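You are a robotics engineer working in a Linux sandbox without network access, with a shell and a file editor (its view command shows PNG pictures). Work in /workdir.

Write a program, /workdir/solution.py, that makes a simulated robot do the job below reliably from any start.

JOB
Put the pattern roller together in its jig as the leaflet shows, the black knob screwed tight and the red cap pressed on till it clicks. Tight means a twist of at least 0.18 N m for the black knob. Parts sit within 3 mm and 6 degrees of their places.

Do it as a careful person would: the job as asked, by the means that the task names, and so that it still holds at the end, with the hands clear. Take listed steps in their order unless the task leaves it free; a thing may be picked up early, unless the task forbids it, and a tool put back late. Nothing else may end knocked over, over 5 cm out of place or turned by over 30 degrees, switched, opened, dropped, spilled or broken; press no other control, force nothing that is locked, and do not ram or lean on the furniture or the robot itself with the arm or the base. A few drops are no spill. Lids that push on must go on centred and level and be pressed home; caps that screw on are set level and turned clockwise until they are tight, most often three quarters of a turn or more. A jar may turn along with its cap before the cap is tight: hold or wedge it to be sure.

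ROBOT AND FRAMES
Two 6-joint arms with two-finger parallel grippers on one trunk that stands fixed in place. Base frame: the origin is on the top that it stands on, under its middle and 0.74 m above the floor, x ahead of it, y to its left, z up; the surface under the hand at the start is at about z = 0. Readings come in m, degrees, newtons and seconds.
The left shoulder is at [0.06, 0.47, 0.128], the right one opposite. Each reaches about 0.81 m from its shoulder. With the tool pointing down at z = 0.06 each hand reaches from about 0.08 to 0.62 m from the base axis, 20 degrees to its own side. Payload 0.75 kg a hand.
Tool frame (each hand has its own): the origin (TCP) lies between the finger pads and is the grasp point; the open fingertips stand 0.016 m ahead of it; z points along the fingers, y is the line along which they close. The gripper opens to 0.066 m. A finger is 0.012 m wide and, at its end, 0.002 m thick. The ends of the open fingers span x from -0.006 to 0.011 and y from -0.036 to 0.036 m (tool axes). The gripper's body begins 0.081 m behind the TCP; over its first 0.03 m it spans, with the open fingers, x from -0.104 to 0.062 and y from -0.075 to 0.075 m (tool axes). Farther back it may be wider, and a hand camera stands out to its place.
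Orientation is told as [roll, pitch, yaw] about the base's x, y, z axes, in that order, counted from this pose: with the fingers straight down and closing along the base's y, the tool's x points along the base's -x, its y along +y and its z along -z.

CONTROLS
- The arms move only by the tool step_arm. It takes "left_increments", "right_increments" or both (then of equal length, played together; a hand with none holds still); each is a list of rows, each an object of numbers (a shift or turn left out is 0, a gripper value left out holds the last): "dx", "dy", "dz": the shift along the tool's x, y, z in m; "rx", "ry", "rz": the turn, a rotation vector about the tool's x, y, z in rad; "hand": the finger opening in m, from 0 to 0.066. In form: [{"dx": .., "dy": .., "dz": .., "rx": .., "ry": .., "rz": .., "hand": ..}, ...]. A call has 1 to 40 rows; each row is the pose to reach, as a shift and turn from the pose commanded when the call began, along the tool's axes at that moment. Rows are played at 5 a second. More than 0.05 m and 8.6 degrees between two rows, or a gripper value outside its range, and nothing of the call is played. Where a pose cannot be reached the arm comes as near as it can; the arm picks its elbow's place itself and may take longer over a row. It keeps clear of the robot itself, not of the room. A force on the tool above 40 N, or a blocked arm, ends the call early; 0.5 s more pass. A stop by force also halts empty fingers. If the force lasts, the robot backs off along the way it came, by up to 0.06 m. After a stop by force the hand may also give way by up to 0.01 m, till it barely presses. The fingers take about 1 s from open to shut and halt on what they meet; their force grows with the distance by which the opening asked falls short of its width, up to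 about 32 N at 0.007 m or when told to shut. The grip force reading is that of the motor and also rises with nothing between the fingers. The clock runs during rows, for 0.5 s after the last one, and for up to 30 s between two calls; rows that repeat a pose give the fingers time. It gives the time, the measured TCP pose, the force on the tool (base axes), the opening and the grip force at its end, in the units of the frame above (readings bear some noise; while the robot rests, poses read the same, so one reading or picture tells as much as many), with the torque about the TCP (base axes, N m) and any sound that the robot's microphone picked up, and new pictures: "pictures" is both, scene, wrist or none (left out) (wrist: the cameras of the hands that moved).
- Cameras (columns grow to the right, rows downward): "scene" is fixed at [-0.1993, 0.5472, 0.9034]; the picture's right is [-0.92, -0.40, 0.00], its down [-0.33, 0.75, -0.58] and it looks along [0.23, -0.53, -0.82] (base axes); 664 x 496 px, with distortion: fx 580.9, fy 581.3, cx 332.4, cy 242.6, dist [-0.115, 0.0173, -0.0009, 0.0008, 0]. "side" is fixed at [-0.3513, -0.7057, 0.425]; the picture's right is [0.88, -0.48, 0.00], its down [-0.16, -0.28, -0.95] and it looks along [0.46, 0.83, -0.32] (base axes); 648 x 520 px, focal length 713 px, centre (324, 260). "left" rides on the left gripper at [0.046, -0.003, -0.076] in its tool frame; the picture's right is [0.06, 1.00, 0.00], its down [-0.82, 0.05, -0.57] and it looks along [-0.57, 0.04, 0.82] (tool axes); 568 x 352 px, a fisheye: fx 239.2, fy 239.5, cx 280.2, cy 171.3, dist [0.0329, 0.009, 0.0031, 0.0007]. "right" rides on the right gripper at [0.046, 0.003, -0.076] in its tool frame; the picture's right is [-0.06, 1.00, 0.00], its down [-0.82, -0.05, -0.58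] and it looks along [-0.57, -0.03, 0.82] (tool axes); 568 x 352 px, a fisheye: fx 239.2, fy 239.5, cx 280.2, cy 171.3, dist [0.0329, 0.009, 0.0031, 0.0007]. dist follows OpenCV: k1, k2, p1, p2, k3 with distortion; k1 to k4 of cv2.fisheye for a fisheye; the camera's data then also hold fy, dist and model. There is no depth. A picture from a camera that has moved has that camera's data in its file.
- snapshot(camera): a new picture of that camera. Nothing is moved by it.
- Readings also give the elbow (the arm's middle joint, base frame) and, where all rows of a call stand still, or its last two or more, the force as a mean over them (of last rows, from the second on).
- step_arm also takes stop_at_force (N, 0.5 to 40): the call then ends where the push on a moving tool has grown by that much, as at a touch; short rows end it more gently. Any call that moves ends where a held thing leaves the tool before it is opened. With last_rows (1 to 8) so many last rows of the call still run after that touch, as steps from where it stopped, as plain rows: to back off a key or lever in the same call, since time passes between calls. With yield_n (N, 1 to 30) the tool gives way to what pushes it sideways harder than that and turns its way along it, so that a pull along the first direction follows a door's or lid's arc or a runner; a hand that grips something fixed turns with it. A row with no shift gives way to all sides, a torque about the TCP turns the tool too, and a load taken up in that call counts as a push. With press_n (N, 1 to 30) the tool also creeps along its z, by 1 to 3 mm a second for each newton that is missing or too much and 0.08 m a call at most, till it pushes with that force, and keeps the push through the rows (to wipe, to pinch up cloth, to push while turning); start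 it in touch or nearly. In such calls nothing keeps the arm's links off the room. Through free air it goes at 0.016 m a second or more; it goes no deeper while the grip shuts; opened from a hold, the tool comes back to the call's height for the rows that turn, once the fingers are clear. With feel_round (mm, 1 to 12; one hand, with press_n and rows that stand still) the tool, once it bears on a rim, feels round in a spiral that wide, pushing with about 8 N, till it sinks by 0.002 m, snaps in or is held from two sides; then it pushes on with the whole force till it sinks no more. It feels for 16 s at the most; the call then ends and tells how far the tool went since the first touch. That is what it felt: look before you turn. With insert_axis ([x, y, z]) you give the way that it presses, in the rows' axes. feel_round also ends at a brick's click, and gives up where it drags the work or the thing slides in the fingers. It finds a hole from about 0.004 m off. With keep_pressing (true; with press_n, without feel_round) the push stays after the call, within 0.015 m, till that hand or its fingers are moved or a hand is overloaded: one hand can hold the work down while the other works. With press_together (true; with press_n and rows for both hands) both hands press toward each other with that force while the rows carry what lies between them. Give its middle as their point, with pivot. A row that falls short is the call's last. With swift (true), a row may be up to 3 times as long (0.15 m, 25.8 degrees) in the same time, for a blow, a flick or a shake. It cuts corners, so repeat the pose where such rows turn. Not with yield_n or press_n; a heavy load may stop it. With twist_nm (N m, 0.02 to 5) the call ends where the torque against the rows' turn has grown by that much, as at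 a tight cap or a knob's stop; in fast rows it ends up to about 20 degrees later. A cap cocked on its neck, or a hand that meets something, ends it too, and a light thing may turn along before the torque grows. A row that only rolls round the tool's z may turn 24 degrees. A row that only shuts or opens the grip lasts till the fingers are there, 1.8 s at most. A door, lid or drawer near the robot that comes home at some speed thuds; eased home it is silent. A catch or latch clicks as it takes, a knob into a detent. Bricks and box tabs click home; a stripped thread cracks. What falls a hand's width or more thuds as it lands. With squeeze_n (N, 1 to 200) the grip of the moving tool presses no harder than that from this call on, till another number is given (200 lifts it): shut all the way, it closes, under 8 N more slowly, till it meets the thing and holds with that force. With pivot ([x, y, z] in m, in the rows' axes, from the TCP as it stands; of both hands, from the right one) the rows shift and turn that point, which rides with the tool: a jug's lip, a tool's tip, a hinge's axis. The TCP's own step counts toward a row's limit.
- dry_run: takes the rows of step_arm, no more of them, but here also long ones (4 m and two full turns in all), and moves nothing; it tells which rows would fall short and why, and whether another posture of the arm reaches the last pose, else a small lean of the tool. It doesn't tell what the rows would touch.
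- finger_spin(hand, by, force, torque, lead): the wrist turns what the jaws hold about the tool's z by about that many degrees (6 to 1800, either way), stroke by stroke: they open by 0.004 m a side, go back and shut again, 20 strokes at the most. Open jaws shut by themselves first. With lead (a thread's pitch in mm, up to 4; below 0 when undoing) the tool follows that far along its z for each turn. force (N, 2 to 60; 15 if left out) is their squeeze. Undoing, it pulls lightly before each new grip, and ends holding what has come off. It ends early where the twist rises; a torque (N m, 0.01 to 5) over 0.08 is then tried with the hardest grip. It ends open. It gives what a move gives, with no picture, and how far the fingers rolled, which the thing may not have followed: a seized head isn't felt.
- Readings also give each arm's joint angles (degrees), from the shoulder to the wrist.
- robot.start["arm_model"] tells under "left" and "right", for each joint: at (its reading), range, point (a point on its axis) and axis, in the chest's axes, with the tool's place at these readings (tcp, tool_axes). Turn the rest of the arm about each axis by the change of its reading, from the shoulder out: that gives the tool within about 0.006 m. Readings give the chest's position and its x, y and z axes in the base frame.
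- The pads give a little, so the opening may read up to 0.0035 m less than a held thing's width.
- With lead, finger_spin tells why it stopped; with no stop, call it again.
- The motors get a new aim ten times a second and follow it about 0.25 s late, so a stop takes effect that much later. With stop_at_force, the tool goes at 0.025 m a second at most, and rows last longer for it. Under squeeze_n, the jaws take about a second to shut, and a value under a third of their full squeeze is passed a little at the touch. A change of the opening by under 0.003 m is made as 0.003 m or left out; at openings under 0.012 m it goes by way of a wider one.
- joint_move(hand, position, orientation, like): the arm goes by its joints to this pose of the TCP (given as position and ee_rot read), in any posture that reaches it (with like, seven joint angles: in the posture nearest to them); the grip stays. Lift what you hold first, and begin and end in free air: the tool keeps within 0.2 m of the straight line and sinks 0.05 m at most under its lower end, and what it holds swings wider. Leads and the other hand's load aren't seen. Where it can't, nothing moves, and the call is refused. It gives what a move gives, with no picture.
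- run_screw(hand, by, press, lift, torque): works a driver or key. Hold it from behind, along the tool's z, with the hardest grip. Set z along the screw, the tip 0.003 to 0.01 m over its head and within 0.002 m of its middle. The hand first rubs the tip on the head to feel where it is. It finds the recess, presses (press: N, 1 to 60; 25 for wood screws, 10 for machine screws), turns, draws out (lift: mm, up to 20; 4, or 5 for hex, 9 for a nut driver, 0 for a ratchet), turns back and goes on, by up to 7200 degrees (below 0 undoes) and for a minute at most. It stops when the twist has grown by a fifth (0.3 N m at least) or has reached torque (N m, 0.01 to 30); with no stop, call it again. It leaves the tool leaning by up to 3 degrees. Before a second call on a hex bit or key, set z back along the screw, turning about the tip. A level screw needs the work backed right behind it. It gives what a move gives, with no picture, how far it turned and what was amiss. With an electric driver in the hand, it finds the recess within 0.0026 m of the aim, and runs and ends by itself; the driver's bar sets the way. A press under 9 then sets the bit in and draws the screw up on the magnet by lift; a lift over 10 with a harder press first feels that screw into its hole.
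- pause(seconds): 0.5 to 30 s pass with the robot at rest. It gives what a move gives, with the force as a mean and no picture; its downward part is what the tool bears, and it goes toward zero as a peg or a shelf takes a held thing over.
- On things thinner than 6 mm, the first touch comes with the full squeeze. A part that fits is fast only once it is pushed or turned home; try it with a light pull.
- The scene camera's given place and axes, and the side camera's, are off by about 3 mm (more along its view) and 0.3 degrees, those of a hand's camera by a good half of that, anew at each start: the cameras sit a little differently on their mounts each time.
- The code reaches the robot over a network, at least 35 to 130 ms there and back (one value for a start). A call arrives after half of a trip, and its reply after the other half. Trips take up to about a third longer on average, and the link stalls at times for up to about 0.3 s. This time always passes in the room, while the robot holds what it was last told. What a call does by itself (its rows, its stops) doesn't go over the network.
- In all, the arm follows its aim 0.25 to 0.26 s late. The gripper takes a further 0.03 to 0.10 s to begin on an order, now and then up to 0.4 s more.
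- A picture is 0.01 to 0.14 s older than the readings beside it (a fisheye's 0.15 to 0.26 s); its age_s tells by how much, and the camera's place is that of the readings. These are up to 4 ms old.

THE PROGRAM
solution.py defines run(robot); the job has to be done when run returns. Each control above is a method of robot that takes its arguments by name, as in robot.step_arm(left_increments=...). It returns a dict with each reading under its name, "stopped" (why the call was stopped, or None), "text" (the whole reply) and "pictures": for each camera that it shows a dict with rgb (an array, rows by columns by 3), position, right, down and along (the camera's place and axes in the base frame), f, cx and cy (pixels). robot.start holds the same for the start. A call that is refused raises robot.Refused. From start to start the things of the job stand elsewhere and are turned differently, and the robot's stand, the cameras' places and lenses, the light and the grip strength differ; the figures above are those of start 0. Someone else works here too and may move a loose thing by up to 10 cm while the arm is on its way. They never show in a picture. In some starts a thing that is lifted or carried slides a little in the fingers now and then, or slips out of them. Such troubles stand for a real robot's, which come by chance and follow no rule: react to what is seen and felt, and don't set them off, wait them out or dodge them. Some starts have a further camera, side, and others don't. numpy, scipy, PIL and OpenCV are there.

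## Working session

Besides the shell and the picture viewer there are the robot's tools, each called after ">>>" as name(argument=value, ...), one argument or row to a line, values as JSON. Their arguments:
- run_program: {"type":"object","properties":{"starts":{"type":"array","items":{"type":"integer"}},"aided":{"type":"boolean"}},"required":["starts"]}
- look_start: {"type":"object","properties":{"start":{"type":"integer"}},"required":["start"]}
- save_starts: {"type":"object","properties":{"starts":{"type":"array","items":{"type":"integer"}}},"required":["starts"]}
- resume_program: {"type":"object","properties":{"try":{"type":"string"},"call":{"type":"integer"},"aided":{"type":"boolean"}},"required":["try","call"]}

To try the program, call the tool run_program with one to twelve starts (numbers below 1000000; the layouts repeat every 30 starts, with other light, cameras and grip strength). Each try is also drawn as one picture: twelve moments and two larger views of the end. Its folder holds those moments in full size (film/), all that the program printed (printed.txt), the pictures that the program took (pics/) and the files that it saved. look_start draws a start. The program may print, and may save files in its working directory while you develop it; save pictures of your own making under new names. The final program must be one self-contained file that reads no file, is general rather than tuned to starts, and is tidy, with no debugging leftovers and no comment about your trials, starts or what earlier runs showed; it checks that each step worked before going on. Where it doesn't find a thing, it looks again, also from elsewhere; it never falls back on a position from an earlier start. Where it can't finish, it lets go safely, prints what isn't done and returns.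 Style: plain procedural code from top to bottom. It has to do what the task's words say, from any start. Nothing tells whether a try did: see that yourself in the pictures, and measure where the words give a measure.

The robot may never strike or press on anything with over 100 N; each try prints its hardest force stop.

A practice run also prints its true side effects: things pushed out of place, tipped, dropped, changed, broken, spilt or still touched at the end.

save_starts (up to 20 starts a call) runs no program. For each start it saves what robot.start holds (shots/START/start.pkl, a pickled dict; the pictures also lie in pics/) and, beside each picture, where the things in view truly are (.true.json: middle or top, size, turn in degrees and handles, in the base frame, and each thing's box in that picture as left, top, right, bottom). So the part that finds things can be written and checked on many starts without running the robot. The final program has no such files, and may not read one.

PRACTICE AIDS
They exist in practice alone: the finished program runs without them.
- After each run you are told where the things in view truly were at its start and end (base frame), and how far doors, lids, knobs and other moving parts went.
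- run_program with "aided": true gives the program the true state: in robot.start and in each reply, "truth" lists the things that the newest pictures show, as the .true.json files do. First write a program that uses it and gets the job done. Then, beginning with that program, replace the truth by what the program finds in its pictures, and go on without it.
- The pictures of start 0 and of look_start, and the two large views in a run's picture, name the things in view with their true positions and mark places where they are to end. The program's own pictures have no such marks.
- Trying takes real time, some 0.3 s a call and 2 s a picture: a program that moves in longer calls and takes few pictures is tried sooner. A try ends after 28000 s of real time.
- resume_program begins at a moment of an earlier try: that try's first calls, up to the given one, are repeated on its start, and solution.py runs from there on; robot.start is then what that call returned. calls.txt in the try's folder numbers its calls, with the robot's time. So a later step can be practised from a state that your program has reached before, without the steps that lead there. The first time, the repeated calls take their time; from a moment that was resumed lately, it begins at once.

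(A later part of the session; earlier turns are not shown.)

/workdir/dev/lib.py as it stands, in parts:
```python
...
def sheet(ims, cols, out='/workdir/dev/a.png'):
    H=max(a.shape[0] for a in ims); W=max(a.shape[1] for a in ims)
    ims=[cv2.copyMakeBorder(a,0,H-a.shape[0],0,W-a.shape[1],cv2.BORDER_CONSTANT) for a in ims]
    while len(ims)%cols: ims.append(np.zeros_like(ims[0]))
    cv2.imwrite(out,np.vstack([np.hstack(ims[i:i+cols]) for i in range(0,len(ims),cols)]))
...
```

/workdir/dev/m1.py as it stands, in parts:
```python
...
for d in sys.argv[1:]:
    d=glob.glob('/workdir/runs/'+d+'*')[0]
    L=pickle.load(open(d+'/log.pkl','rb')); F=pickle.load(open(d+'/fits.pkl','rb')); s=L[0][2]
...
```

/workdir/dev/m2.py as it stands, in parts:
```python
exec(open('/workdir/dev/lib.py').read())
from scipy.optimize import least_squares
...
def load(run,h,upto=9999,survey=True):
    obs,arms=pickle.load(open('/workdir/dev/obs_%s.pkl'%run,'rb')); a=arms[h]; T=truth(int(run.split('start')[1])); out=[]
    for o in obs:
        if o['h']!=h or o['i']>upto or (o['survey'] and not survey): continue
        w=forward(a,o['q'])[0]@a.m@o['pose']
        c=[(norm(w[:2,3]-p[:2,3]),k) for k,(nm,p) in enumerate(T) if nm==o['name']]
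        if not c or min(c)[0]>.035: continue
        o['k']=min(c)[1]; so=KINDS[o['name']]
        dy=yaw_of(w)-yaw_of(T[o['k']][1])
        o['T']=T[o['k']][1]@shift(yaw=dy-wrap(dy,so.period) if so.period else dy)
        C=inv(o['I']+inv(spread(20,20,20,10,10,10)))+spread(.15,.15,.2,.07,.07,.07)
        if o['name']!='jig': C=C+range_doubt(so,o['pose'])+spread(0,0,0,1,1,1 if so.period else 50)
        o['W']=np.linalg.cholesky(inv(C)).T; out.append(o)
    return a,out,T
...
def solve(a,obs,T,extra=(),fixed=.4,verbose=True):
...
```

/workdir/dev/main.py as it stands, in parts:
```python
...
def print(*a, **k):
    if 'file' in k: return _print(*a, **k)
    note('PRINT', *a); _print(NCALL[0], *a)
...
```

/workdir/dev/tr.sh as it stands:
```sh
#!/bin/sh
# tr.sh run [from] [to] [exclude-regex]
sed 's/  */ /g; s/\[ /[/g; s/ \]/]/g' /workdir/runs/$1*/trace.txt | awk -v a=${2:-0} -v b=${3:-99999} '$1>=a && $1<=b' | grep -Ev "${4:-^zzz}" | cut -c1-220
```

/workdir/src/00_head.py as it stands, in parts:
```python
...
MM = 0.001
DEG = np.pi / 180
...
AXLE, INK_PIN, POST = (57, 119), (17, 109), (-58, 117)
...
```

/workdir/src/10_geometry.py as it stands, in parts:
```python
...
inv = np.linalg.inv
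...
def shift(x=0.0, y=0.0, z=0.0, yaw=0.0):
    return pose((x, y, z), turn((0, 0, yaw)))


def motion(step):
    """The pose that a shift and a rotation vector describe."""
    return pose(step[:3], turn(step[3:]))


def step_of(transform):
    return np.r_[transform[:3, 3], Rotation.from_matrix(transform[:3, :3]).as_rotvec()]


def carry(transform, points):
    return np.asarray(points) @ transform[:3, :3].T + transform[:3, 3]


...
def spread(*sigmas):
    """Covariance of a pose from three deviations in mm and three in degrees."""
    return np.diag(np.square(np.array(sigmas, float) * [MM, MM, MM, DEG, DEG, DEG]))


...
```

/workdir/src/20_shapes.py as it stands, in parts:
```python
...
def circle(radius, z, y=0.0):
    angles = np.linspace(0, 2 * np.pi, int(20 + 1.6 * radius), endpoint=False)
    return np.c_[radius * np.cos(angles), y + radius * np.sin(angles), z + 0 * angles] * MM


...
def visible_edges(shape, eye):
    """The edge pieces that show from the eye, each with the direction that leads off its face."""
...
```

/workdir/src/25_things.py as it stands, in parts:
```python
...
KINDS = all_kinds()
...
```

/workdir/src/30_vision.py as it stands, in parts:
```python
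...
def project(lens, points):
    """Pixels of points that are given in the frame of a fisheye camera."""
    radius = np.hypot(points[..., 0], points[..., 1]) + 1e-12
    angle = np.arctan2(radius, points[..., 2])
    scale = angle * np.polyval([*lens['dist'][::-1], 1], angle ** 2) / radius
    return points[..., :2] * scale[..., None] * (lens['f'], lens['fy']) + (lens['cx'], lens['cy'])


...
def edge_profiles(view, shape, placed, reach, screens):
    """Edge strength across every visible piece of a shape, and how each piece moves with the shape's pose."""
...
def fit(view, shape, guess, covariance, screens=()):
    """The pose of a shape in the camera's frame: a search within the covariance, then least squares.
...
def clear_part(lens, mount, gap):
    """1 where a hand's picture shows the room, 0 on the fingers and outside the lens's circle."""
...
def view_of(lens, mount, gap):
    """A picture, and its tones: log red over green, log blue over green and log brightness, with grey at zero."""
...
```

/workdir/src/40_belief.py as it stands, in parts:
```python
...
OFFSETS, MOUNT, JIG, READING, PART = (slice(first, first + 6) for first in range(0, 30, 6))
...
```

View /workdir/dev/b.png

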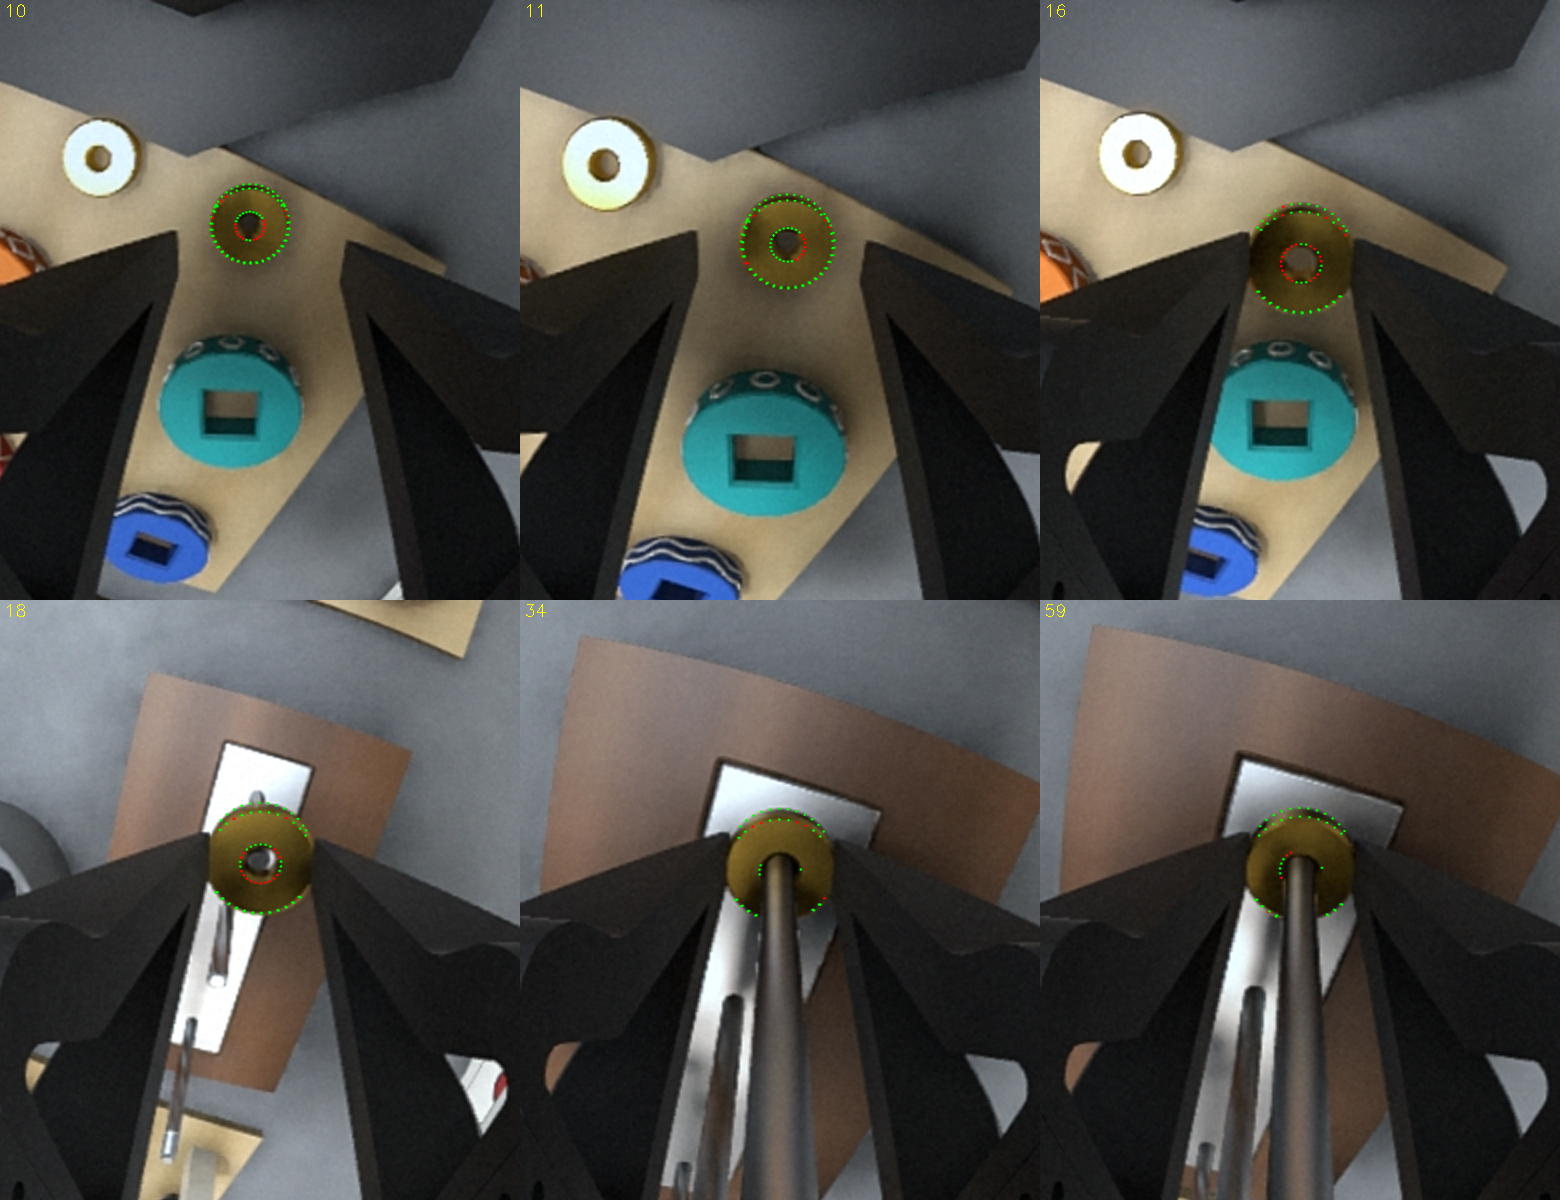

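View /workdir/dev/a.png

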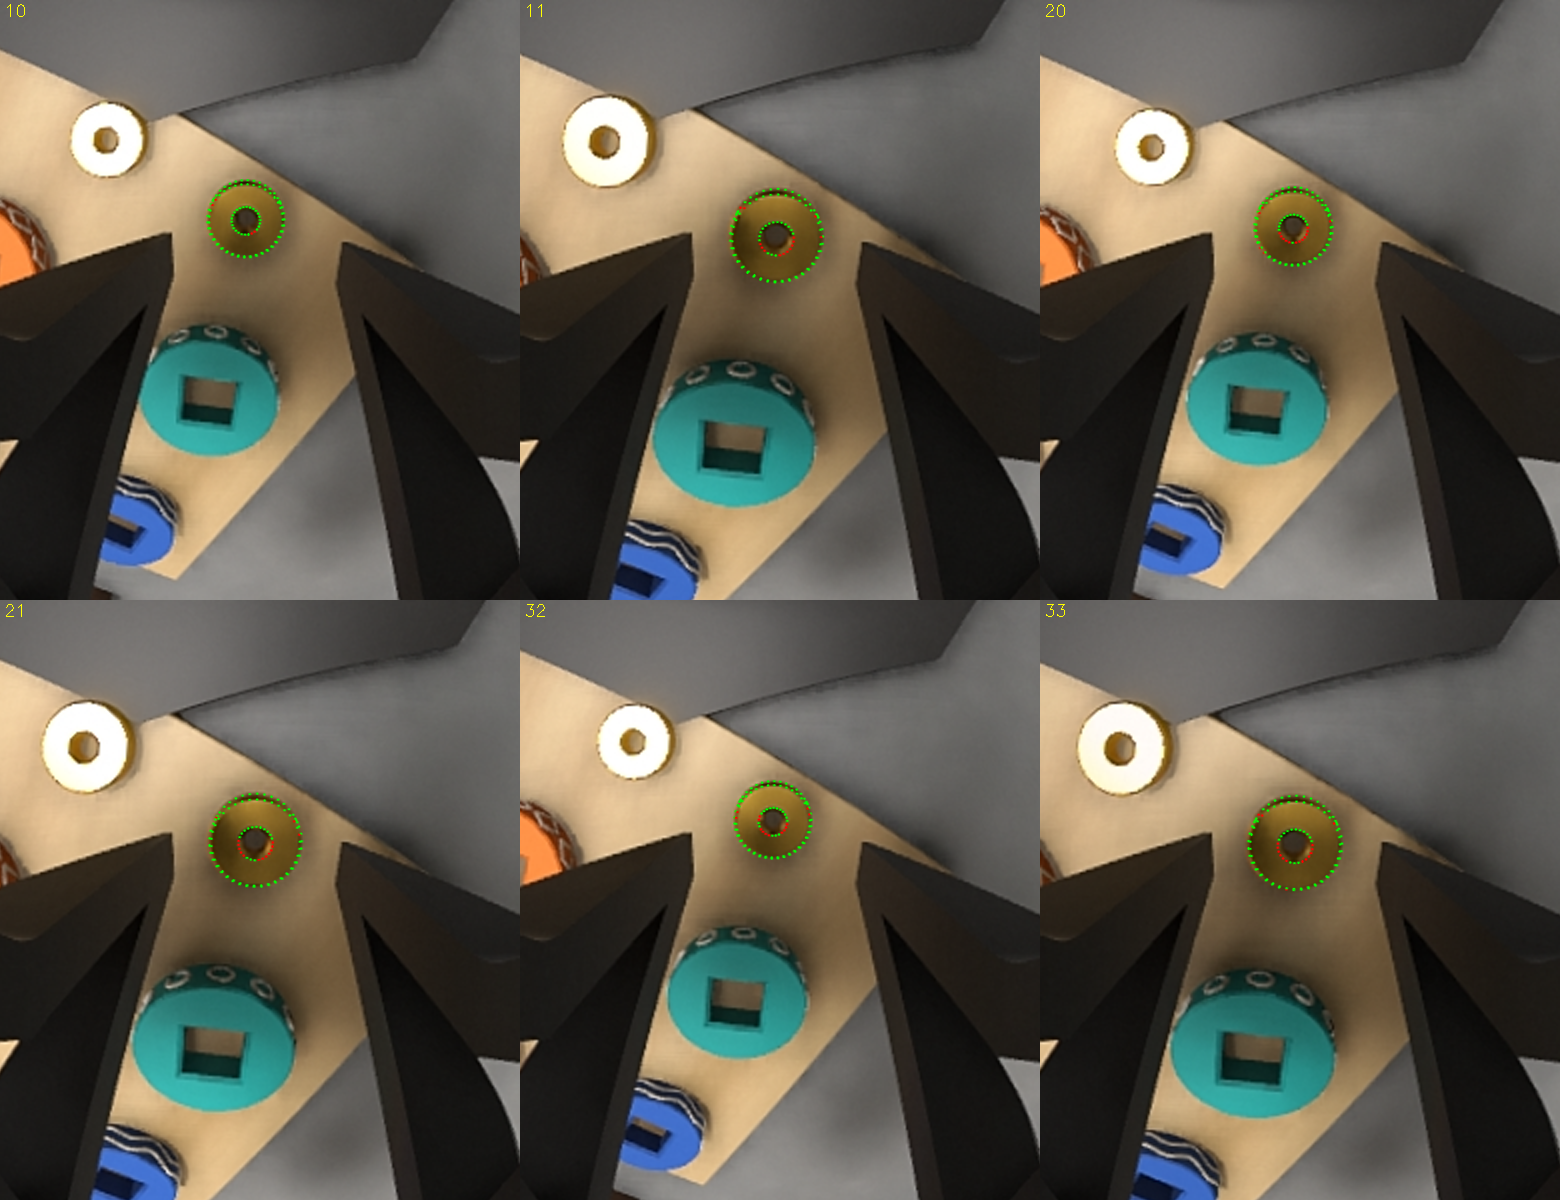

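```bash
cd /workdir; python - <<'P'
import pickle,glob,json,numpy as np
for s in (31,32,33,34,35,38):
    L=pickle.load(open('runs/023_start%d/log.pkl'%s,'rb')); st=L[0][2]
    for h in ('left','right'):
        p=st['pictures'][h]; print(s,h,p['f'],p['fy'],p['cx'],p['cy'],p['dist'],p['rgb'].shape, st['chest position'],np.array(st['chest axes']).round(3).tolist())
from collections import Counter,defaultdict
D=defaultdict(Counter)
for n in range(30):
    for x in json.load(open('shots/%d/pics/000_scene.true.json'%n))['things']:
        D[x['name']][tuple(x['size'])]+=1
for k,v in D.items(): print(k,dict(v))
P
for s in 32 34 35 38; do sh dev/tr.sh 023_start$s 5 18 'mv' | cut -c1-170; done
```

```text
31 left 239.2 239.5 280.2 171.3 [0.0329 0.009  0.0031 0.0007] (352, 568, 3) [-0.0001, -0.0001, 0.1281] [[1.0, 0.0, 0.0], [0.0, 1.0, 0.0], [0.0, 0.0, 1.0]]
31 right 239.2 239.5 280.2 171.3 [0.0329 0.009  0.0031 0.0007] (352, 568, 3) [-0.0001, -0.0001, 0.1281] [[1.0, 0.0, 0.0], [0.0, 1.0, 0.0], [0.0, 0.0, 1.0]]
32 left 239.2 239.5 280.2 171.3 [0.0329 0.009  0.0031 0.0007] (352, 568, 3) [-0.0001, -0.0001, 0.1281] [[1.0, 0.0, 0.0], [0.0, 1.0, 0.0], [0.0, 0.0, 1.0]]
32 right 239.2 239.5 280.2 171.3 [0.0329 0.009  0.0031 0.0007] (352, 568, 3) [-0.0001, -0.0001, 0.1281] [[1.0, 0.0, 0.0], [0.0, 1.0, 0.0], [0.0, 0.0, 1.0]]
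33 left 239.2 239.5 280.2 171.3 [0.0329 0.009  0.0031 0.0007] (352, 568, 3) [-0.0001, -0.0, 0.128] [[1.0, 0.0, 0.0], [-0.0, 1.0, 0.0], [0.0, 0.0, 1.0]]
33 right 239.2 239.5 280.2 171.3 [0.0329 0.009  0.0031 0.0007] (352, 568, 3) [-0.0001, -0.0, 0.128] [[1.0, 0.0, 0.0], [-0.0, 1.0, 0.0], [0.0, 0.0, 1.0]]
34 left 239.2 239.5 280.2 171.3 [0.0329 0.009  0.0031 0.0007] (352, 568, 3) [-0.0002, -0.0001, 0.1282] [[1.0, 0.0, 0.0], [0.0, 1.0, 0.0], [0.0, 0.0, 1.0]]
34 right 239.2 239.5 280.2 171.3 [0.0329 0.009  0.0031 0.0007] (352, 568, 3) [-0.0002, -0.0001, 0.1282] [[1.0, 0.0, 0.0], [0.0, 1.0, 0.0], [0.0, 0.0, 1.0]]
35 left 239.2 239.5 280.2 171.3 [0.0329 0.009  0.0031 0.0007] (352, 568, 3) [0.0, 0.0, 0.128] [[1.0, 0.0, 0.0], [0.0, 1.0, 0.0], [0.0, 0.0, 1.0]]
35 right 239.2 239.5 280.2 171.3 [0.0329 0.009  0.0031 0.0007] (352, 568, 3) [0.0, 0.0, 0.128] [[1.0, 0.0, 0.0], [0.0, 1.0, 0.0], [0.0, 0.0, 1.0]]
38 left 239.2 239.5 280.2 171.3 [0.0329 0.009  0.0031 0.0007] (352, 568, 3) [-0.0, -0.0002, 0.1279] [[1.0, 0.0, 0.0], [-0.0, 1.0, 0.0], [0.0, 0.0, 1.0]]
38 right 239.2 239.5 280.2 171.3 [0.0329 0.009  0.0031 0.0007] (352, 568, 3) [-0.0, -0.0002, 0.1279] [[1.0, 0.0, 0.0], [-0.0, 1.0, 0.0], [0.0, 0.0, 1.0]]
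5 jig True 0.93/321 [116.7 27.1 -0.1 -0. -0. -1.1]
6 jig True 0.93/327 [116.8 26.6 -0. -0. 0. -0.5]
7 jig True 0.95/359 [116.2 27.3 -0. -0. 0. -0.5]
8 survey [('collar', [123, 354, 12], 0.89), ('red ring', [47, 209, 8], 0.89), ('orange ring', [49, 295, 9], 0.86), ('blue ring', [143, 208, 7], 0.82), ('collar', [72, 356
9 dry every row is in reach
9 plan {'pitch': 10.0, 'swing': 21.103, 'gap': 0.035, 'yaw': -0.097}
10 part True 0.91/98 [122.8 356.7 10.3 0.1 0. 0.]
11 part True 0.86/93 [122.9 357.1 10.6 0.1 0.1 0.]
17 load True ['0.75/59', '0.74/59'] [-0.5 0.2 3.3] up [10.6 0.] yaw 110.7 gap 0.0229
18 load True ['0.71/55', '0.73/56'] [-0.6 0.2 3.3] up [10.7 -0.1] yaw 110.6 gap 0.0229
18 jig True 0.99/178 [114.3 29.2 -0.3 -0. -0. -0.7]
5 jig True 0.93/322 [114.8 28.1 -0. -0. 0. -1.4]
6 jig True 0.93/326 [114.9 27.9 -0. -0. 0. -0.8]
7 jig True 0.99/372 [114.9 28. 0. 0. 0. -0.8]
8 survey [('red ring', [48, 210, 8], 0.96), ('collar', [123, 355, 12], 0.92), ('blue ring', [143, 209, 8], 0.9), ('collar', [73, 357, 7], 0.9), ('orange ring', [50, 296, 
9 dry every row is in reach
9 plan {'pitch': 10.0, 'swing': 21.239, 'gap': 0.035, 'yaw': -0.095}
10 part True 0.95/103 [122.8 358.9 9.6 0.1 0.1 0.]
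11 part True 0.90/97 [123.2 359.4 10.1 0.1 0.1 0.]
16 load True ['0.84/64', '0.83/63'] [-0.3 0.1 3.4] up [9.7 -0.1] yaw 110.9 gap 0.0228
17 load True ['0.89/67', '0.89/68'] [-0.3 0.1 3.3] up [9.9 0.1] yaw 110.9 gap 0.0228
17 jig True 0.99/183 [112.4 31.3 -0.2 0. -0.1 -1.3]
18 load True ['0.84/63', '0.87/66'] [-0.3 0.1 3.3] up [9.9 0.2] yaw 110.9 gap 0.0228
18 jig True 1.00/188 [112.6 31.2 -0.2 0. -0.1 -1.4]
5 jig True 0.95/334 [113.1 22.9 -0.2 -0. -0. -2.1]
6 jig True 0.96/345 [115.4 25.3 -0.2 -0. -0. -0.8]
7 jig True 0.95/368 [116. 26. -0.3 -0. -0. -0.4]
8 survey [('red ring', [46, 211, 8], 0.95), ('blue ring', [142, 203, 9], 0.93), ('teal ring', [149, 289, 11], 0.92), ('orange ring', [53, 297, 10], 0.9), ('collar', [131,
9 dry every row is in reach
9 plan {'pitch': 10.0, 'swing': 22.534, 'gap': 0.035, 'yaw': -0.126}
10 part True 0.86/93 [131.3 354. 14.8 0.1 0.1 0.]
11 part True 0.81/88 [131.7 354.6 14.1 0.1 0.1 0.]
16 load True ['0.84/63', '0.84/63'] [-2.3 -0. 2.2] up [9.5 -0.] yaw 112.5 gap 0.0218
17 load True ['0.88/67', '0.91/69'] [-2.3 -0.2 2.2] up [9.5 0.3] yaw 112.5 gap 0.0218
17 jig True 0.97/180 [112.7 29.8 -0.6 -0. -0.1 -1.2]
18 load True ['0.92/70', '0.92/70'] [-2.3 -0.2 2.3] up [9.3 0.5] yaw 112.6 gap 0.0218
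18 jig True 0.97/183 [112.8 29.6 -0.6 -0. -0.1 -1.2]
5 jig True 0.94/326 [119.4 30.8 0. -0. 0. -1.6]
6 jig True 0.94/330 [119.2 31.5 -0. -0. 0. -1.2]
7 jig True 0.97/366 [119. 31.9 -0.1 -0. 0. -1.1]
8 survey [('orange ring', [54, 301, 7], 0.98), ('blue ring', [147, 214, 7], 0.98), ('collar', [127, 359, 12], 0.91), ('red ring', [52, 216, 7], 0.91), ('collar', [78, 361
9 dry every row is in reach
9 plan {'pitch': 10.0, 'swing': 22.858, 'gap': 0.035, 'yaw': -0.118}
10 part True 0.95/103 [127.2 358.2 10.1 0.2 0.1 -0.]
11 part True 0.87/94 [127.1 358.1 10.3 0.2 0.2 -0.]
16 load True ['0.75/57', '0.77/60'] [-0.1 0.1 2.6] up [10.2 -0.2] yaw 112.3 gap 0.0227
17 load True ['0.82/63', '0.86/65'] [-0.1 0. 2.6] up [10.2 -0.] yaw 112.4 gap 0.0227
17 jig True 0.99/174 [119.4 29.8 -0.2 -0. 0. -0.6]
18 load True ['0.82/62', '0.86/66'] [-0.1 -0. 2.6] up [10.2 0.1] yaw 112.4 gap 0.0227
18 jig True 0.99/179 [119.5 29.7 -0.2 -0. 0. -0.7]Traceback (most recent call last):
  File "<stdin>", line 10, in <module>
KeyError: 'size'
```

```bash
cd /workdir; python - <<'P'
import pickle,glob,json,numpy as np
from collections import Counter,defaultdict
D=defaultdict(Counter)
for n in range(30):
    for x in json.load(open('shots/%d/pics/000_scene.true.json'%n))['things']:
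        D[x['name']][tuple(x.get('size',()))]+=1
for k,v in D.items():
    if 'pan' not in k: print(k,dict(v))
for s in (31,32,33,34,35,38):
    L=pickle.load(open('runs/023_start%d/log.pkl'%s,'rb')); st=L[0][2]
    print(s,[(h,p['f'],p['cx'],np.round(p['position'],3).tolist()) for h,p in st['pictures'].items() if h in('scene','side')], [r['pictures']['left']['age_s'] for _,_,r in L[4:12] if r.get('pictures')], st['left_joint angles'])
P
cat > dev/m4.py <<'P'
# per-picture free poses, shared intrinsics
exec(open('/workdir/dev/lib.py').read())
def lens_of(p,x):
    l=dict(p); l['f']=p['f']*(1+x[0]); l['fy']=p['fy']*(1+x[0]+x[4]); l['cx']=p['cx']+x[1]; l['cy']=p['cy']+x[2]; l['dist']=p['dist']+(x[3],0,0,0); return l
for run in sys.argv[1:]:
  d=glob.glob('/workdir/runs/'+run+'*')[0]; L=pickle.load(open(d+'/log.pkl','rb')); obs,arms=pickle.load(open('/workdir/dev/obs_%s.pkl'%d.split('/')[-1],'rb'))
  for h in ('left','right'):
    O=[o for o in obs if o['h']==h and o['name']=='jig' and o['n']>290][:6]; a=arms[h]
    if not O: continue
    x=np.zeros(5); P=[o['pose'] for o in O]; S=np.array([.03,5,5,.03,.003])
    V=[SimpleNamespace(lens=L[o['i']][2]['pictures'][h],image=cv2.GaussianBlur(np.float32(L[o['i']][2]['pictures'][h]['rgb']),(0,0),.6),clear=clear_part(L[o['i']][2]['pictures'][h],a.m,o['gap'])) for o in O]
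    base=V[0].lens
    for it in range(8):
        n=5+6*len(O); H=np.zeros((n,n)); g=np.zeros(n); H[:5,:5]=np.diag(1/S**2); g[:5]=-x/S**2; ms=[]
        for k,v in enumerate(V):
            v.lens=lens_of(base,x); e=edge_profiles(v,KINDS['jig'].shape,P[k],3,()); rows=np.arange(len(e.place)); best=(e.weight*np.exp(-.5*(e.place/1.5)**2)).argmax(1)
            miss,found=e.place[rows,best],e.weight[rows,best]; w=found/(1+(miss/.9)**2)**2/.4**2/4; ms.append(np.sqrt(np.sum(w*miss**2)/w.sum()))
            pts=carry(P[k],e.points); p0=project(v.lens,pts); Jx=np.stack([np.sum((project(lens_of(base,x+1e-5*u),pts)-p0)*e.normal,1)/1e-5 for u in np.eye(5)],1)
            J=np.zeros((len(miss),n)); J[:,:5]=Jx; J[:,5+6*k:11+6*k]=e.jacobian; H+=J.T*w@J; g+=J.T@(w*miss)
        if it==0: m0=np.array(ms)
        s=np.linalg.solve(H,g); x+=s[:5]; P=[p@motion(s[5+6*k:11+6*k]) for k,p in enumerate(P)]
    print(run,h,'f%% %.2f cx %.2f cy %.2f k1 %.4f asp%% %.2f'%(x[0]*100,x[1],x[2],x[3],x[4]*100),'sd',np.sqrt(np.diag(inv(H))[:5])*[100,1,1,100,100],'rms',m0,np.array(ms))
P
python dev/m4.py 023_start31 023_start32 023_start33 023_start34 023_start35 023_start38
```

```text
blue wave ring {(0.052, 0.052, 0.014): 30}
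orange diamond ring {(0.052, 0.052, 0.014): 30}
teal bubble ring {(0.052, 0.052, 0.014): 30}
red zigzag ring {(0.052, 0.052, 0.014): 30}
brass collar {(0.024, 0.023, 0.008): 60}
square core {(0.018, 0.018, 0.056): 30}
ink roller {(0.026, 0.025, 0.071): 30}
wooden grip {(0.028, 0.027, 0.072): 30}
side plate {(0.15, 0.036, 0.006): 30}
black knob {(0.032, 0.03, 0.018): 30}
red axle cap {(0.018, 0.018, 0.015): 30}
pattern roller leaflet {(0.42, 0.193, 0.265): 30}
roller frame {(0.15, 0.036, 0.094): 30}
roller jig {(0.19, 0.11, 0.03): 30}
teal t-shirt {(): 3}
roller parts board {(0.2, 0.19, 0.022): 4}
ring board {(0.2, 0.19, 0.008): 23}
31 [('scene', 550.0, 332.4, [-0.275, -0.631, 0.595]), ('side', 714.3, 324.0, [-0.787, -1.267, 0.562])] [0.198, 0.207, 0.196, 0.199, 0.201, 0.193, 0.219] [50.3, 7.7, 0.0, 78.2, 0.1, 95.4, 50.1]
32 [('scene', 575.9, 332.4, [-0.524, 0.501, 0.689]), ('side', 634.1, 324.0, [-0.307, -0.706, 0.514])] [0.253, 0.237, 0.233, 0.24, 0.242, 0.235, 0.248] [49.0, -1.4, 0.0, 77.8, 0.0, 104.7, 48.8]
33 [('scene', 608.1, 332.4, [-0.832, 0.46, 0.942]), ('side', 656.2, 324.0, [-0.312, -0.73, 0.474])] [0.215, 0.205, 0.209, 0.233, 0.213, 0.205, 0.205] [50.5, 9.7, 0.0, 75.4, 0.0, 96.0, 50.3]
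34 [('scene', 529.2, 332.4, [-0.185, -0.443, 0.864]), ('side', 714.3, 324.0, [-0.59, -0.948, 0.476])] [0.177, 0.19, 0.186, 0.164, 0.188, 0.182, 0.195] [39.2, 2.0, 0.0, 85.4, 0.0, 93.8, 39.0]
35 [('scene', 580.8, 332.4, [-0.462, -0.397, 0.695]), ('side', 647.8, 324.0, [0.408, -0.684, 0.47])] [0.221, 0.202, 0.201, 0.201, 0.201, 0.226, 0.205] [39.8, 4.5, 0.0, 82.3, 0.0, 94.5, 39.6]
38 [('scene', 560.0, 332.4, [0.027, -0.494, 0.94]), ('side', 660.5, 324.0, [-0.293, -0.746, 0.481])] [0.19, 0.195, 0.216, 0.196, 0.209, 0.19, 0.218] [49.2, 0.8, 0.0, 78.6, 0.2, 101.6, 49.0]
023_start31 left f% 0.92 cx -2.23 cy 7.26 k1 0.0017 asp% -0.50 sd [0.56 1.79 2.81 0.65 0.16] rms [0.3  0.3  0.32 0.28 0.23 0.25] [0.29 0.29 0.31 0.25 0.24 0.25]
023_start32 left f% -0.07 cx 0.57 cy 1.70 k1 -0.0019 asp% -0.11 sd [0.56 1.94 2.81 0.72 0.16] rms [0.32 0.22 0.29 0.26 0.27 0.31] [0.32 0.22 0.28 0.26 0.27 0.32]
023_start32 right f% 0.46 cx -0.14 cy 2.50 k1 0.0020 asp% -0.20 sd [0.56 2.46 2.98 0.76 0.19] rms [0.33 0.29 0.28 0.26] [0.33 0.3  0.27 0.26]
023_start33 left f% 1.28 cx -1.73 cy 11.13 k1 0.0157 asp% -0.83 sd [0.66 2.23 2.97 0.7  0.18] rms [0.29 0.28 0.3  0.3 ] [0.25 0.25 0.23 0.22]
023_start33 right f% 0.48 cx -0.17 cy 1.93 k1 0.0025 asp% -0.14 sd [0.54 2.42 2.97 0.78 0.18] rms [0.27 0.25 0.26 0.25] [0.27 0.25 0.26 0.26]
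023_start34 left f% -0.19 cx 0.47 cy -0.04 k1 0.0012 asp% -0.04 sd [0.47 1.8  2.52 0.66 0.15] rms [0.23 0.19 0.24 0.23 0.23 0.27] [0.24 0.19 0.25 0.23 0.23 0.27]
023_start34 right f% 1.05 cx 0.39 cy 2.95 k1 -0.0045 asp% -0.02 sd [0.58 2.4  3.09 0.83 0.19] rms [0.31 0.31 0.29 0.29] [0.32 0.31 0.29 0.29]
023_start35 left f% -0.51 cx 0.12 cy 1.42 k1 0.0044 asp% -0.16 sd [0.48 1.77 2.53 0.68 0.15] rms [0.28 0.2  0.23 0.22 0.24 0.24] [0.27 0.21 0.23 0.22 0.24 0.25]
023_start35 right f% 0.73 cx -1.42 cy 1.78 k1 -0.0036 asp% -0.06 sd [0.57 2.37 3.05 0.8  0.18] rms [0.28 0.26 0.26 0.27] [0.28 0.26 0.26 0.27]
023_start38 left f% -0.28 cx -0.93 cy 0.60 k1 0.0067 asp% -0.06 sd [0.49 1.87 2.62 0.69 0.16] rms [0.25 0.21 0.24 0.24 0.25 0.25] [0.25 0.21 0.24 0.24 0.25 0.25]
023_start38 right f% 0.49 cx -0.79 cy 1.73 k1 0.0009 asp% -0.01 sd [0.55 2.39 3.03 0.86 0.18] rms [0.26 0.25 0.27 0.27] [0.26 0.25 0.27 0.27]
```

```bash
cd /workdir; python - <<'P'
exec(open('/workdir/dev/lib.py').read())
for s in (31,32,33,34,35,38):
    obs,arms=pickle.load(open('dev/obs_023_start%d.pkl'%s,'rb'))
    for h,a in arms.items(): print(s,h,a.state[MOUNT]*U,np.sqrt(np.diag(a.md))*U, step_of(a.mount)*U)
P
python dev/ov.py 023_start33 2 1.4 4 5 6 7
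```

```text
31 left [ 0.28  1.22 -0.6   0.01  0.15  0.06] [0.35 0.23 0.18 0.14 0.18 0.07] [ 46.49  -3.02 -74.58 -28.01 -26.44  83.66]
31 right [-0.75 -1.75 -0.7  -0.11 -0.1   0.07] [0.35 0.24 0.18 0.15 0.18 0.07] [ 46.3    2.03 -76.93 -26.81 -28.51  90.23]
32 left [ 0.65 -0.33 -2.11  0.05  0.16 -0.12] [0.35 0.24 0.18 0.14 0.18 0.07] [ 46.14  -3.04 -74.47 -28.18 -26.49  83.68]
32 right [0. 0. 0. 0. 0. 0.] [1.5  1.5  1.5  0.25 0.25 0.25] [ 45.26   2.6  -77.05 -26.99 -28.58  90.26]
33 left [1.08 0.02 0.07 0.05 0.18 0.23] [0.34 0.23 0.18 0.14 0.18 0.07] [ 45.96  -2.97 -74.99 -28.09 -26.47  83.6 ]
33 right [-0.15 -1.25 -0.25  0.03 -0.09  0.  ] [0.36 0.24 0.18 0.15 0.18 0.07] [ 45.41   3.3  -77.08 -26.89 -28.56  90.16]
34 left [ 0.4   0.35 -0.51 -0.13  0.15 -0.05] [0.35 0.23 0.18 0.14 0.18 0.07] [ 46.32  -2.51 -74.65 -28.01 -26.44  83.62]
34 right [ 1.37 -1.48  4.35  0.09  0.02  0.01] [0.33 0.23 0.17 0.14 0.18 0.07] [ 47.18   2.93 -76.78 -26.79 -28.51  90.19]
35 left [ 0.56 -0.7   0.39 -0.06  0.12 -0.04] [0.34 0.23 0.18 0.14 0.18 0.07] [ 46.2   -3.03 -74.92 -28.03 -26.47  83.71]
35 right [ 0.04 -1.36  0.61 -0.03 -0.04  0.01] [0.35 0.24 0.18 0.14 0.18 0.07] [ 45.67   2.41 -76.97 -26.81 -28.54  90.28]
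38 left [ 0.51  2.11 -0.64  0.06  0.14  0.09] [0.35 0.24 0.18 0.14 0.18 0.07] [ 46.74  -2.62 -74.76 -28.07 -26.5   83.61]
38 right [ 1.15 -1.21  3.63  0.05 -0.04  0.07] [0.34 0.23 0.17 0.14 0.18 0.07] [ 46.74   2.04 -77.27 -26.87 -28.57  90.19]
```

View /workdir/dev/a.png

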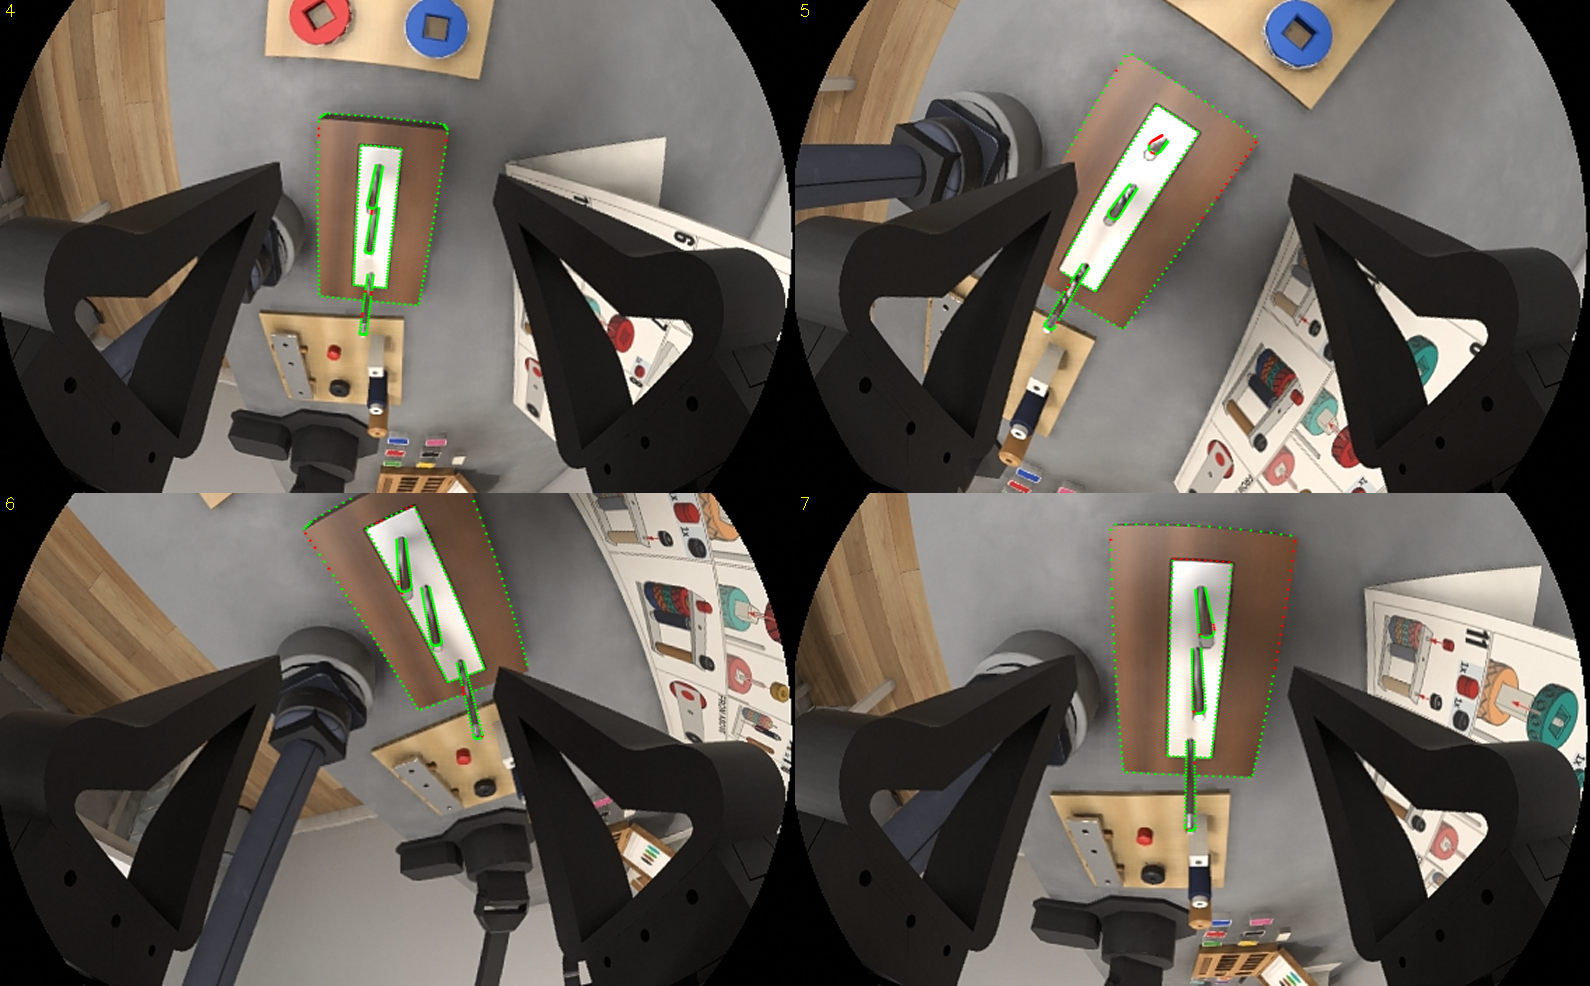

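```bash
cd /workdir; cat > dev/m5.py <<'P'
# zoomed jig overlays: run:call ...
exec(open('/workdir/dev/lib.py').read())
ims=[]
for a in sys.argv[1:]:
    run,i=a.split(':'); i=int(i); d=glob.glob('/workdir/runs/'+run+'*')[0]; L=pickle.load(open(d+'/log.pkl','rb')); obs,arms=pickle.load(open('/workdir/dev/obs_%s.pkl'%d.split('/')[-1],'rb'))
    o=[o for o in obs if o['i']==i and o['name']=='jig'][0]; p=L[i][2]['pictures'][o['h']]
    pts=visible_edges(KINDS['jig'].shape,inv(o['pose'])[:3,3])[0]; q=project(p,carry(o['pose'],pts)); c=project(p,carry(o['pose'],(0,.03,.07))); S=5
    im=cv2.resize(np.ascontiguousarray(p['rgb'][:,:,::-1]),None,fx=S,fy=S,interpolation=cv2.INTER_CUBIC)
    for u in q: cv2.circle(im,(int(((u[0]+.5)*S-.5)*16),int(((u[1]+.5)*S-.5)*16)),16,(0,0,255),-1,cv2.LINE_AA,4)
    x0,y0=int(max(0,c[0]-45)*S),int(max(0,c[1]-75)*S); ims.append(im[y0:y0+170*S,x0:x0+90*S])
sheet(ims,len(ims))
P
python dev/m5.py 023_start33:5 023_start33:7 023_start31:5 023_start34:5
```

```text
(no output)
```

View /workdir/dev/a.png

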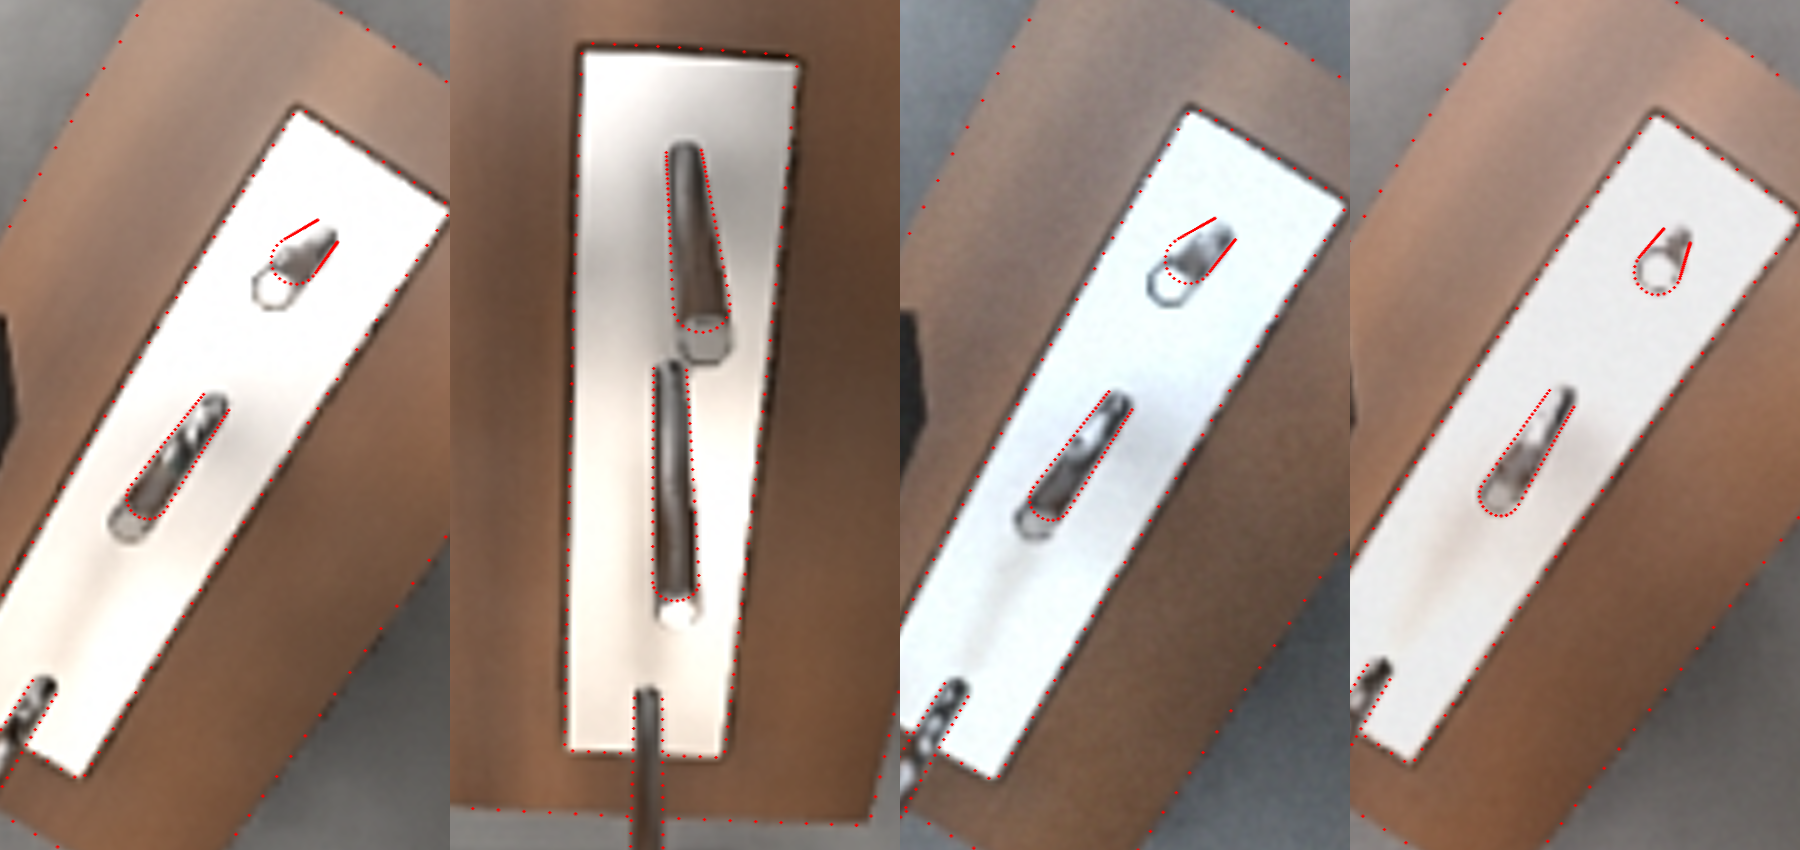

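```bash
cd /workdir; cat > dev/m6.py <<'P'
exec(open('/workdir/dev/lib.py').read())
for a in sys.argv[1:]:
    run,i=a.split(':'); i=int(i); d=glob.glob('/workdir/runs/'+run+'*')[0]; L=pickle.load(open(d+'/log.pkl','rb')); obs,arms=pickle.load(open('/workdir/dev/obs_%s.pkl'%d.split('/')[-1],'rb'))
    o=[o for o in obs if o['i']==i and o['name']=='jig'][0]; p=L[i][2]['pictures'][o['h']]; v=view_of(p,arms[o['h']].m,o['gap']); print(a)
    for t in (-3,-2,-1,0,1,2,3):
        g=o['pose']@shift(z=.03)@motion([0,0,0,t*DEG,0,0])@shift(z=-.03)
        r=fit(v,KINDS['jig'].shape,g,spread(1,1,1.5,.3,.3,.3)); print(t,'%.2f %d'%(r.share,r.count),'%.1f'%np.sum(r.found/(1+(r.miss/.6)**2)),step_of(inv(o['pose'])@r.pose)*U)
P
python dev/m6.py 023_start33:4 023_start33:5 023_start33:7 023_start31:5 023_start34:5
```

```text
023_start33:4
-3 0.84 326 226.6 [ 0.04 -1.81  0.94 -2.68  0.07 -0.04]
-2 0.88 341 241.8 [ 0.03 -0.8   0.83 -1.64  0.05 -0.03]
-1 0.97 374 260.4 [ 0.01 -0.41  0.27 -0.51  0.01 -0.  ]
0 0.97 374 267.7 [ 0. -0. -0. -0. -0.  0.]
1 0.94 361 266.2 [ 0.03  0.31  0.82  0.97 -0.06  0.02]
2 0.97 370 273.8 [ 0.09  0.85  2.11  1.8  -0.12  0.  ]
3 0.96 364 255.2 [ 0.11  1.41  2.23  2.6  -0.17  0.  ]
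023_start33:5
-3 0.75 265 197.0 [-0.05 -1.7   1.48 -2.71  0.06 -0.02]
-2 0.79 278 201.4 [-0.03 -0.91  0.8  -1.71  0.05 -0.02]
-1 0.86 300 225.4 [ 0.01 -0.38  0.12 -0.42 -0.   -0.01]
0 0.87 302 229.5 [ 0.01  0.02  0.02  0.01 -0.01 -0.01]
1 0.92 319 241.5 [ 0.08  0.36  1.5   1.37 -0.1  -0.04]
2 0.95 329 266.0 [ 0.15  0.67  2.17  2.18 -0.18 -0.07]
3 0.95 328 261.8 [ 0.17  0.97  2.09  2.53 -0.21 -0.07]
023_start33:7
-3 0.76 288 214.5 [ 0.13 -2.55 -0.26 -2.68 -0.15  0.07]
-2 0.82 308 230.5 [ 0.08 -1.73 -0.33 -1.43 -0.07  0.03]
-1 0.92 346 250.7 [ 0.02 -0.31  0.02 -0.49 -0.03  0.02]
0 0.94 361 263.8 [ 0.01 -0.12  0.08  0.22  0.03 -0.02]
1 0.99 381 290.0 [-0.1   0.11  1.67  1.38  0.2  -0.06]
2 0.99 381 288.0 [-0.1   0.3   1.77  1.61  0.21 -0.06]
3 0.95 366 260.0 [-0.12  0.5   1.93  2.48  0.28 -0.07]
023_start31:5
-3 0.76 272 199.0 [-0.06 -1.62  1.2  -2.71  0.13 -0.09]
-2 0.78 277 208.5 [-0.04 -0.96  0.26 -1.43  0.09 -0.06]
-1 0.85 301 226.9 [-0.01 -0.38 -0.04 -0.6   0.04 -0.03]
0 0.84 299 228.5 [ 0.    0.01  0.05  0.02  0.   -0.01]
1 0.93 331 250.5 [ 0.06  0.33  1.53  1.21 -0.09 -0.  ]
2 0.96 340 272.2 [ 0.13  0.62  2.04  1.98 -0.2  -0.  ]
3 0.96 340 264.4 [ 0.14  0.96  1.94  2.29 -0.21 -0.  ]
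023_start34:5
-3 0.88 271 189.6 [-0.02 -0.86 -1.56 -2.62 -0.04  0.01]
-2 0.88 308 221.7 [-0.   -0.73  0.11 -1.34 -0.03  0.03]
-1 0.92 319 243.5 [ 0.01 -0.28 -0.08 -0.45 -0.03  0.02]
0 0.93 322 257.1 [ 0.  0. -0.  0. -0.  0.]
1 0.93 322 250.6 [ 0.02  0.27 -0.03  0.32 -0.01  0.  ]
2 0.83 287 218.5 [ 0.05  0.96 -0.85  1.75 -0.01  0.03]
3 0.80 280 205.6 [ 0.06  1.55 -1.43  2.81 -0.02  0.04]
```

```bash
cd /workdir; cat > dev/m7.py <<'P'
# zoomed pin tips
exec(open('/workdir/dev/lib.py').read())
ims=[]
for run in sys.argv[1:]:
    d=glob.glob('/workdir/runs/'+run+'*')[0]; L=pickle.load(open(d+'/log.pkl','rb')); obs,arms=pickle.load(open('/workdir/dev/obs_%s.pkl'%d.split('/')[-1],'rb'))
    O=[o for o in obs if o['name']=='jig']; O=O[1:4]+[o for o in O if o['h']=='right'][1:4]
    for o in O:
      for y,z in (AXLE,POST):
        p=L[o['i']][2]['pictures'][o['h']]; S=7; c=project(p,carry(o['pose'],(0,y*MM,z*MM))); x0,y0=int(c[0])-10,int(c[1])-12
        im=cv2.getRectSubPix(np.ascontiguousarray(p['rgb'][:,:,::-1]),(21,25),(x0+10,y0+12)); im=cv2.resize(im,None,fx=S,fy=S,interpolation=cv2.INTER_CUBIC)
        for u in project(p,carry(o['pose'],circle(2.5,z,y)))[::2]-(x0,y0): cv2.circle(im,(int(((u[0]+.5)*S-.5)*16),int(((u[1]+.5)*S-.5)*16)),14,(0,0,255),-1,cv2.LINE_AA,4)
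        ims.append(im)
sheet(ims,12)
P
python dev/m7.py 023_start32 023_start34 023_start35 023_start38
```

```text
(no output)
```

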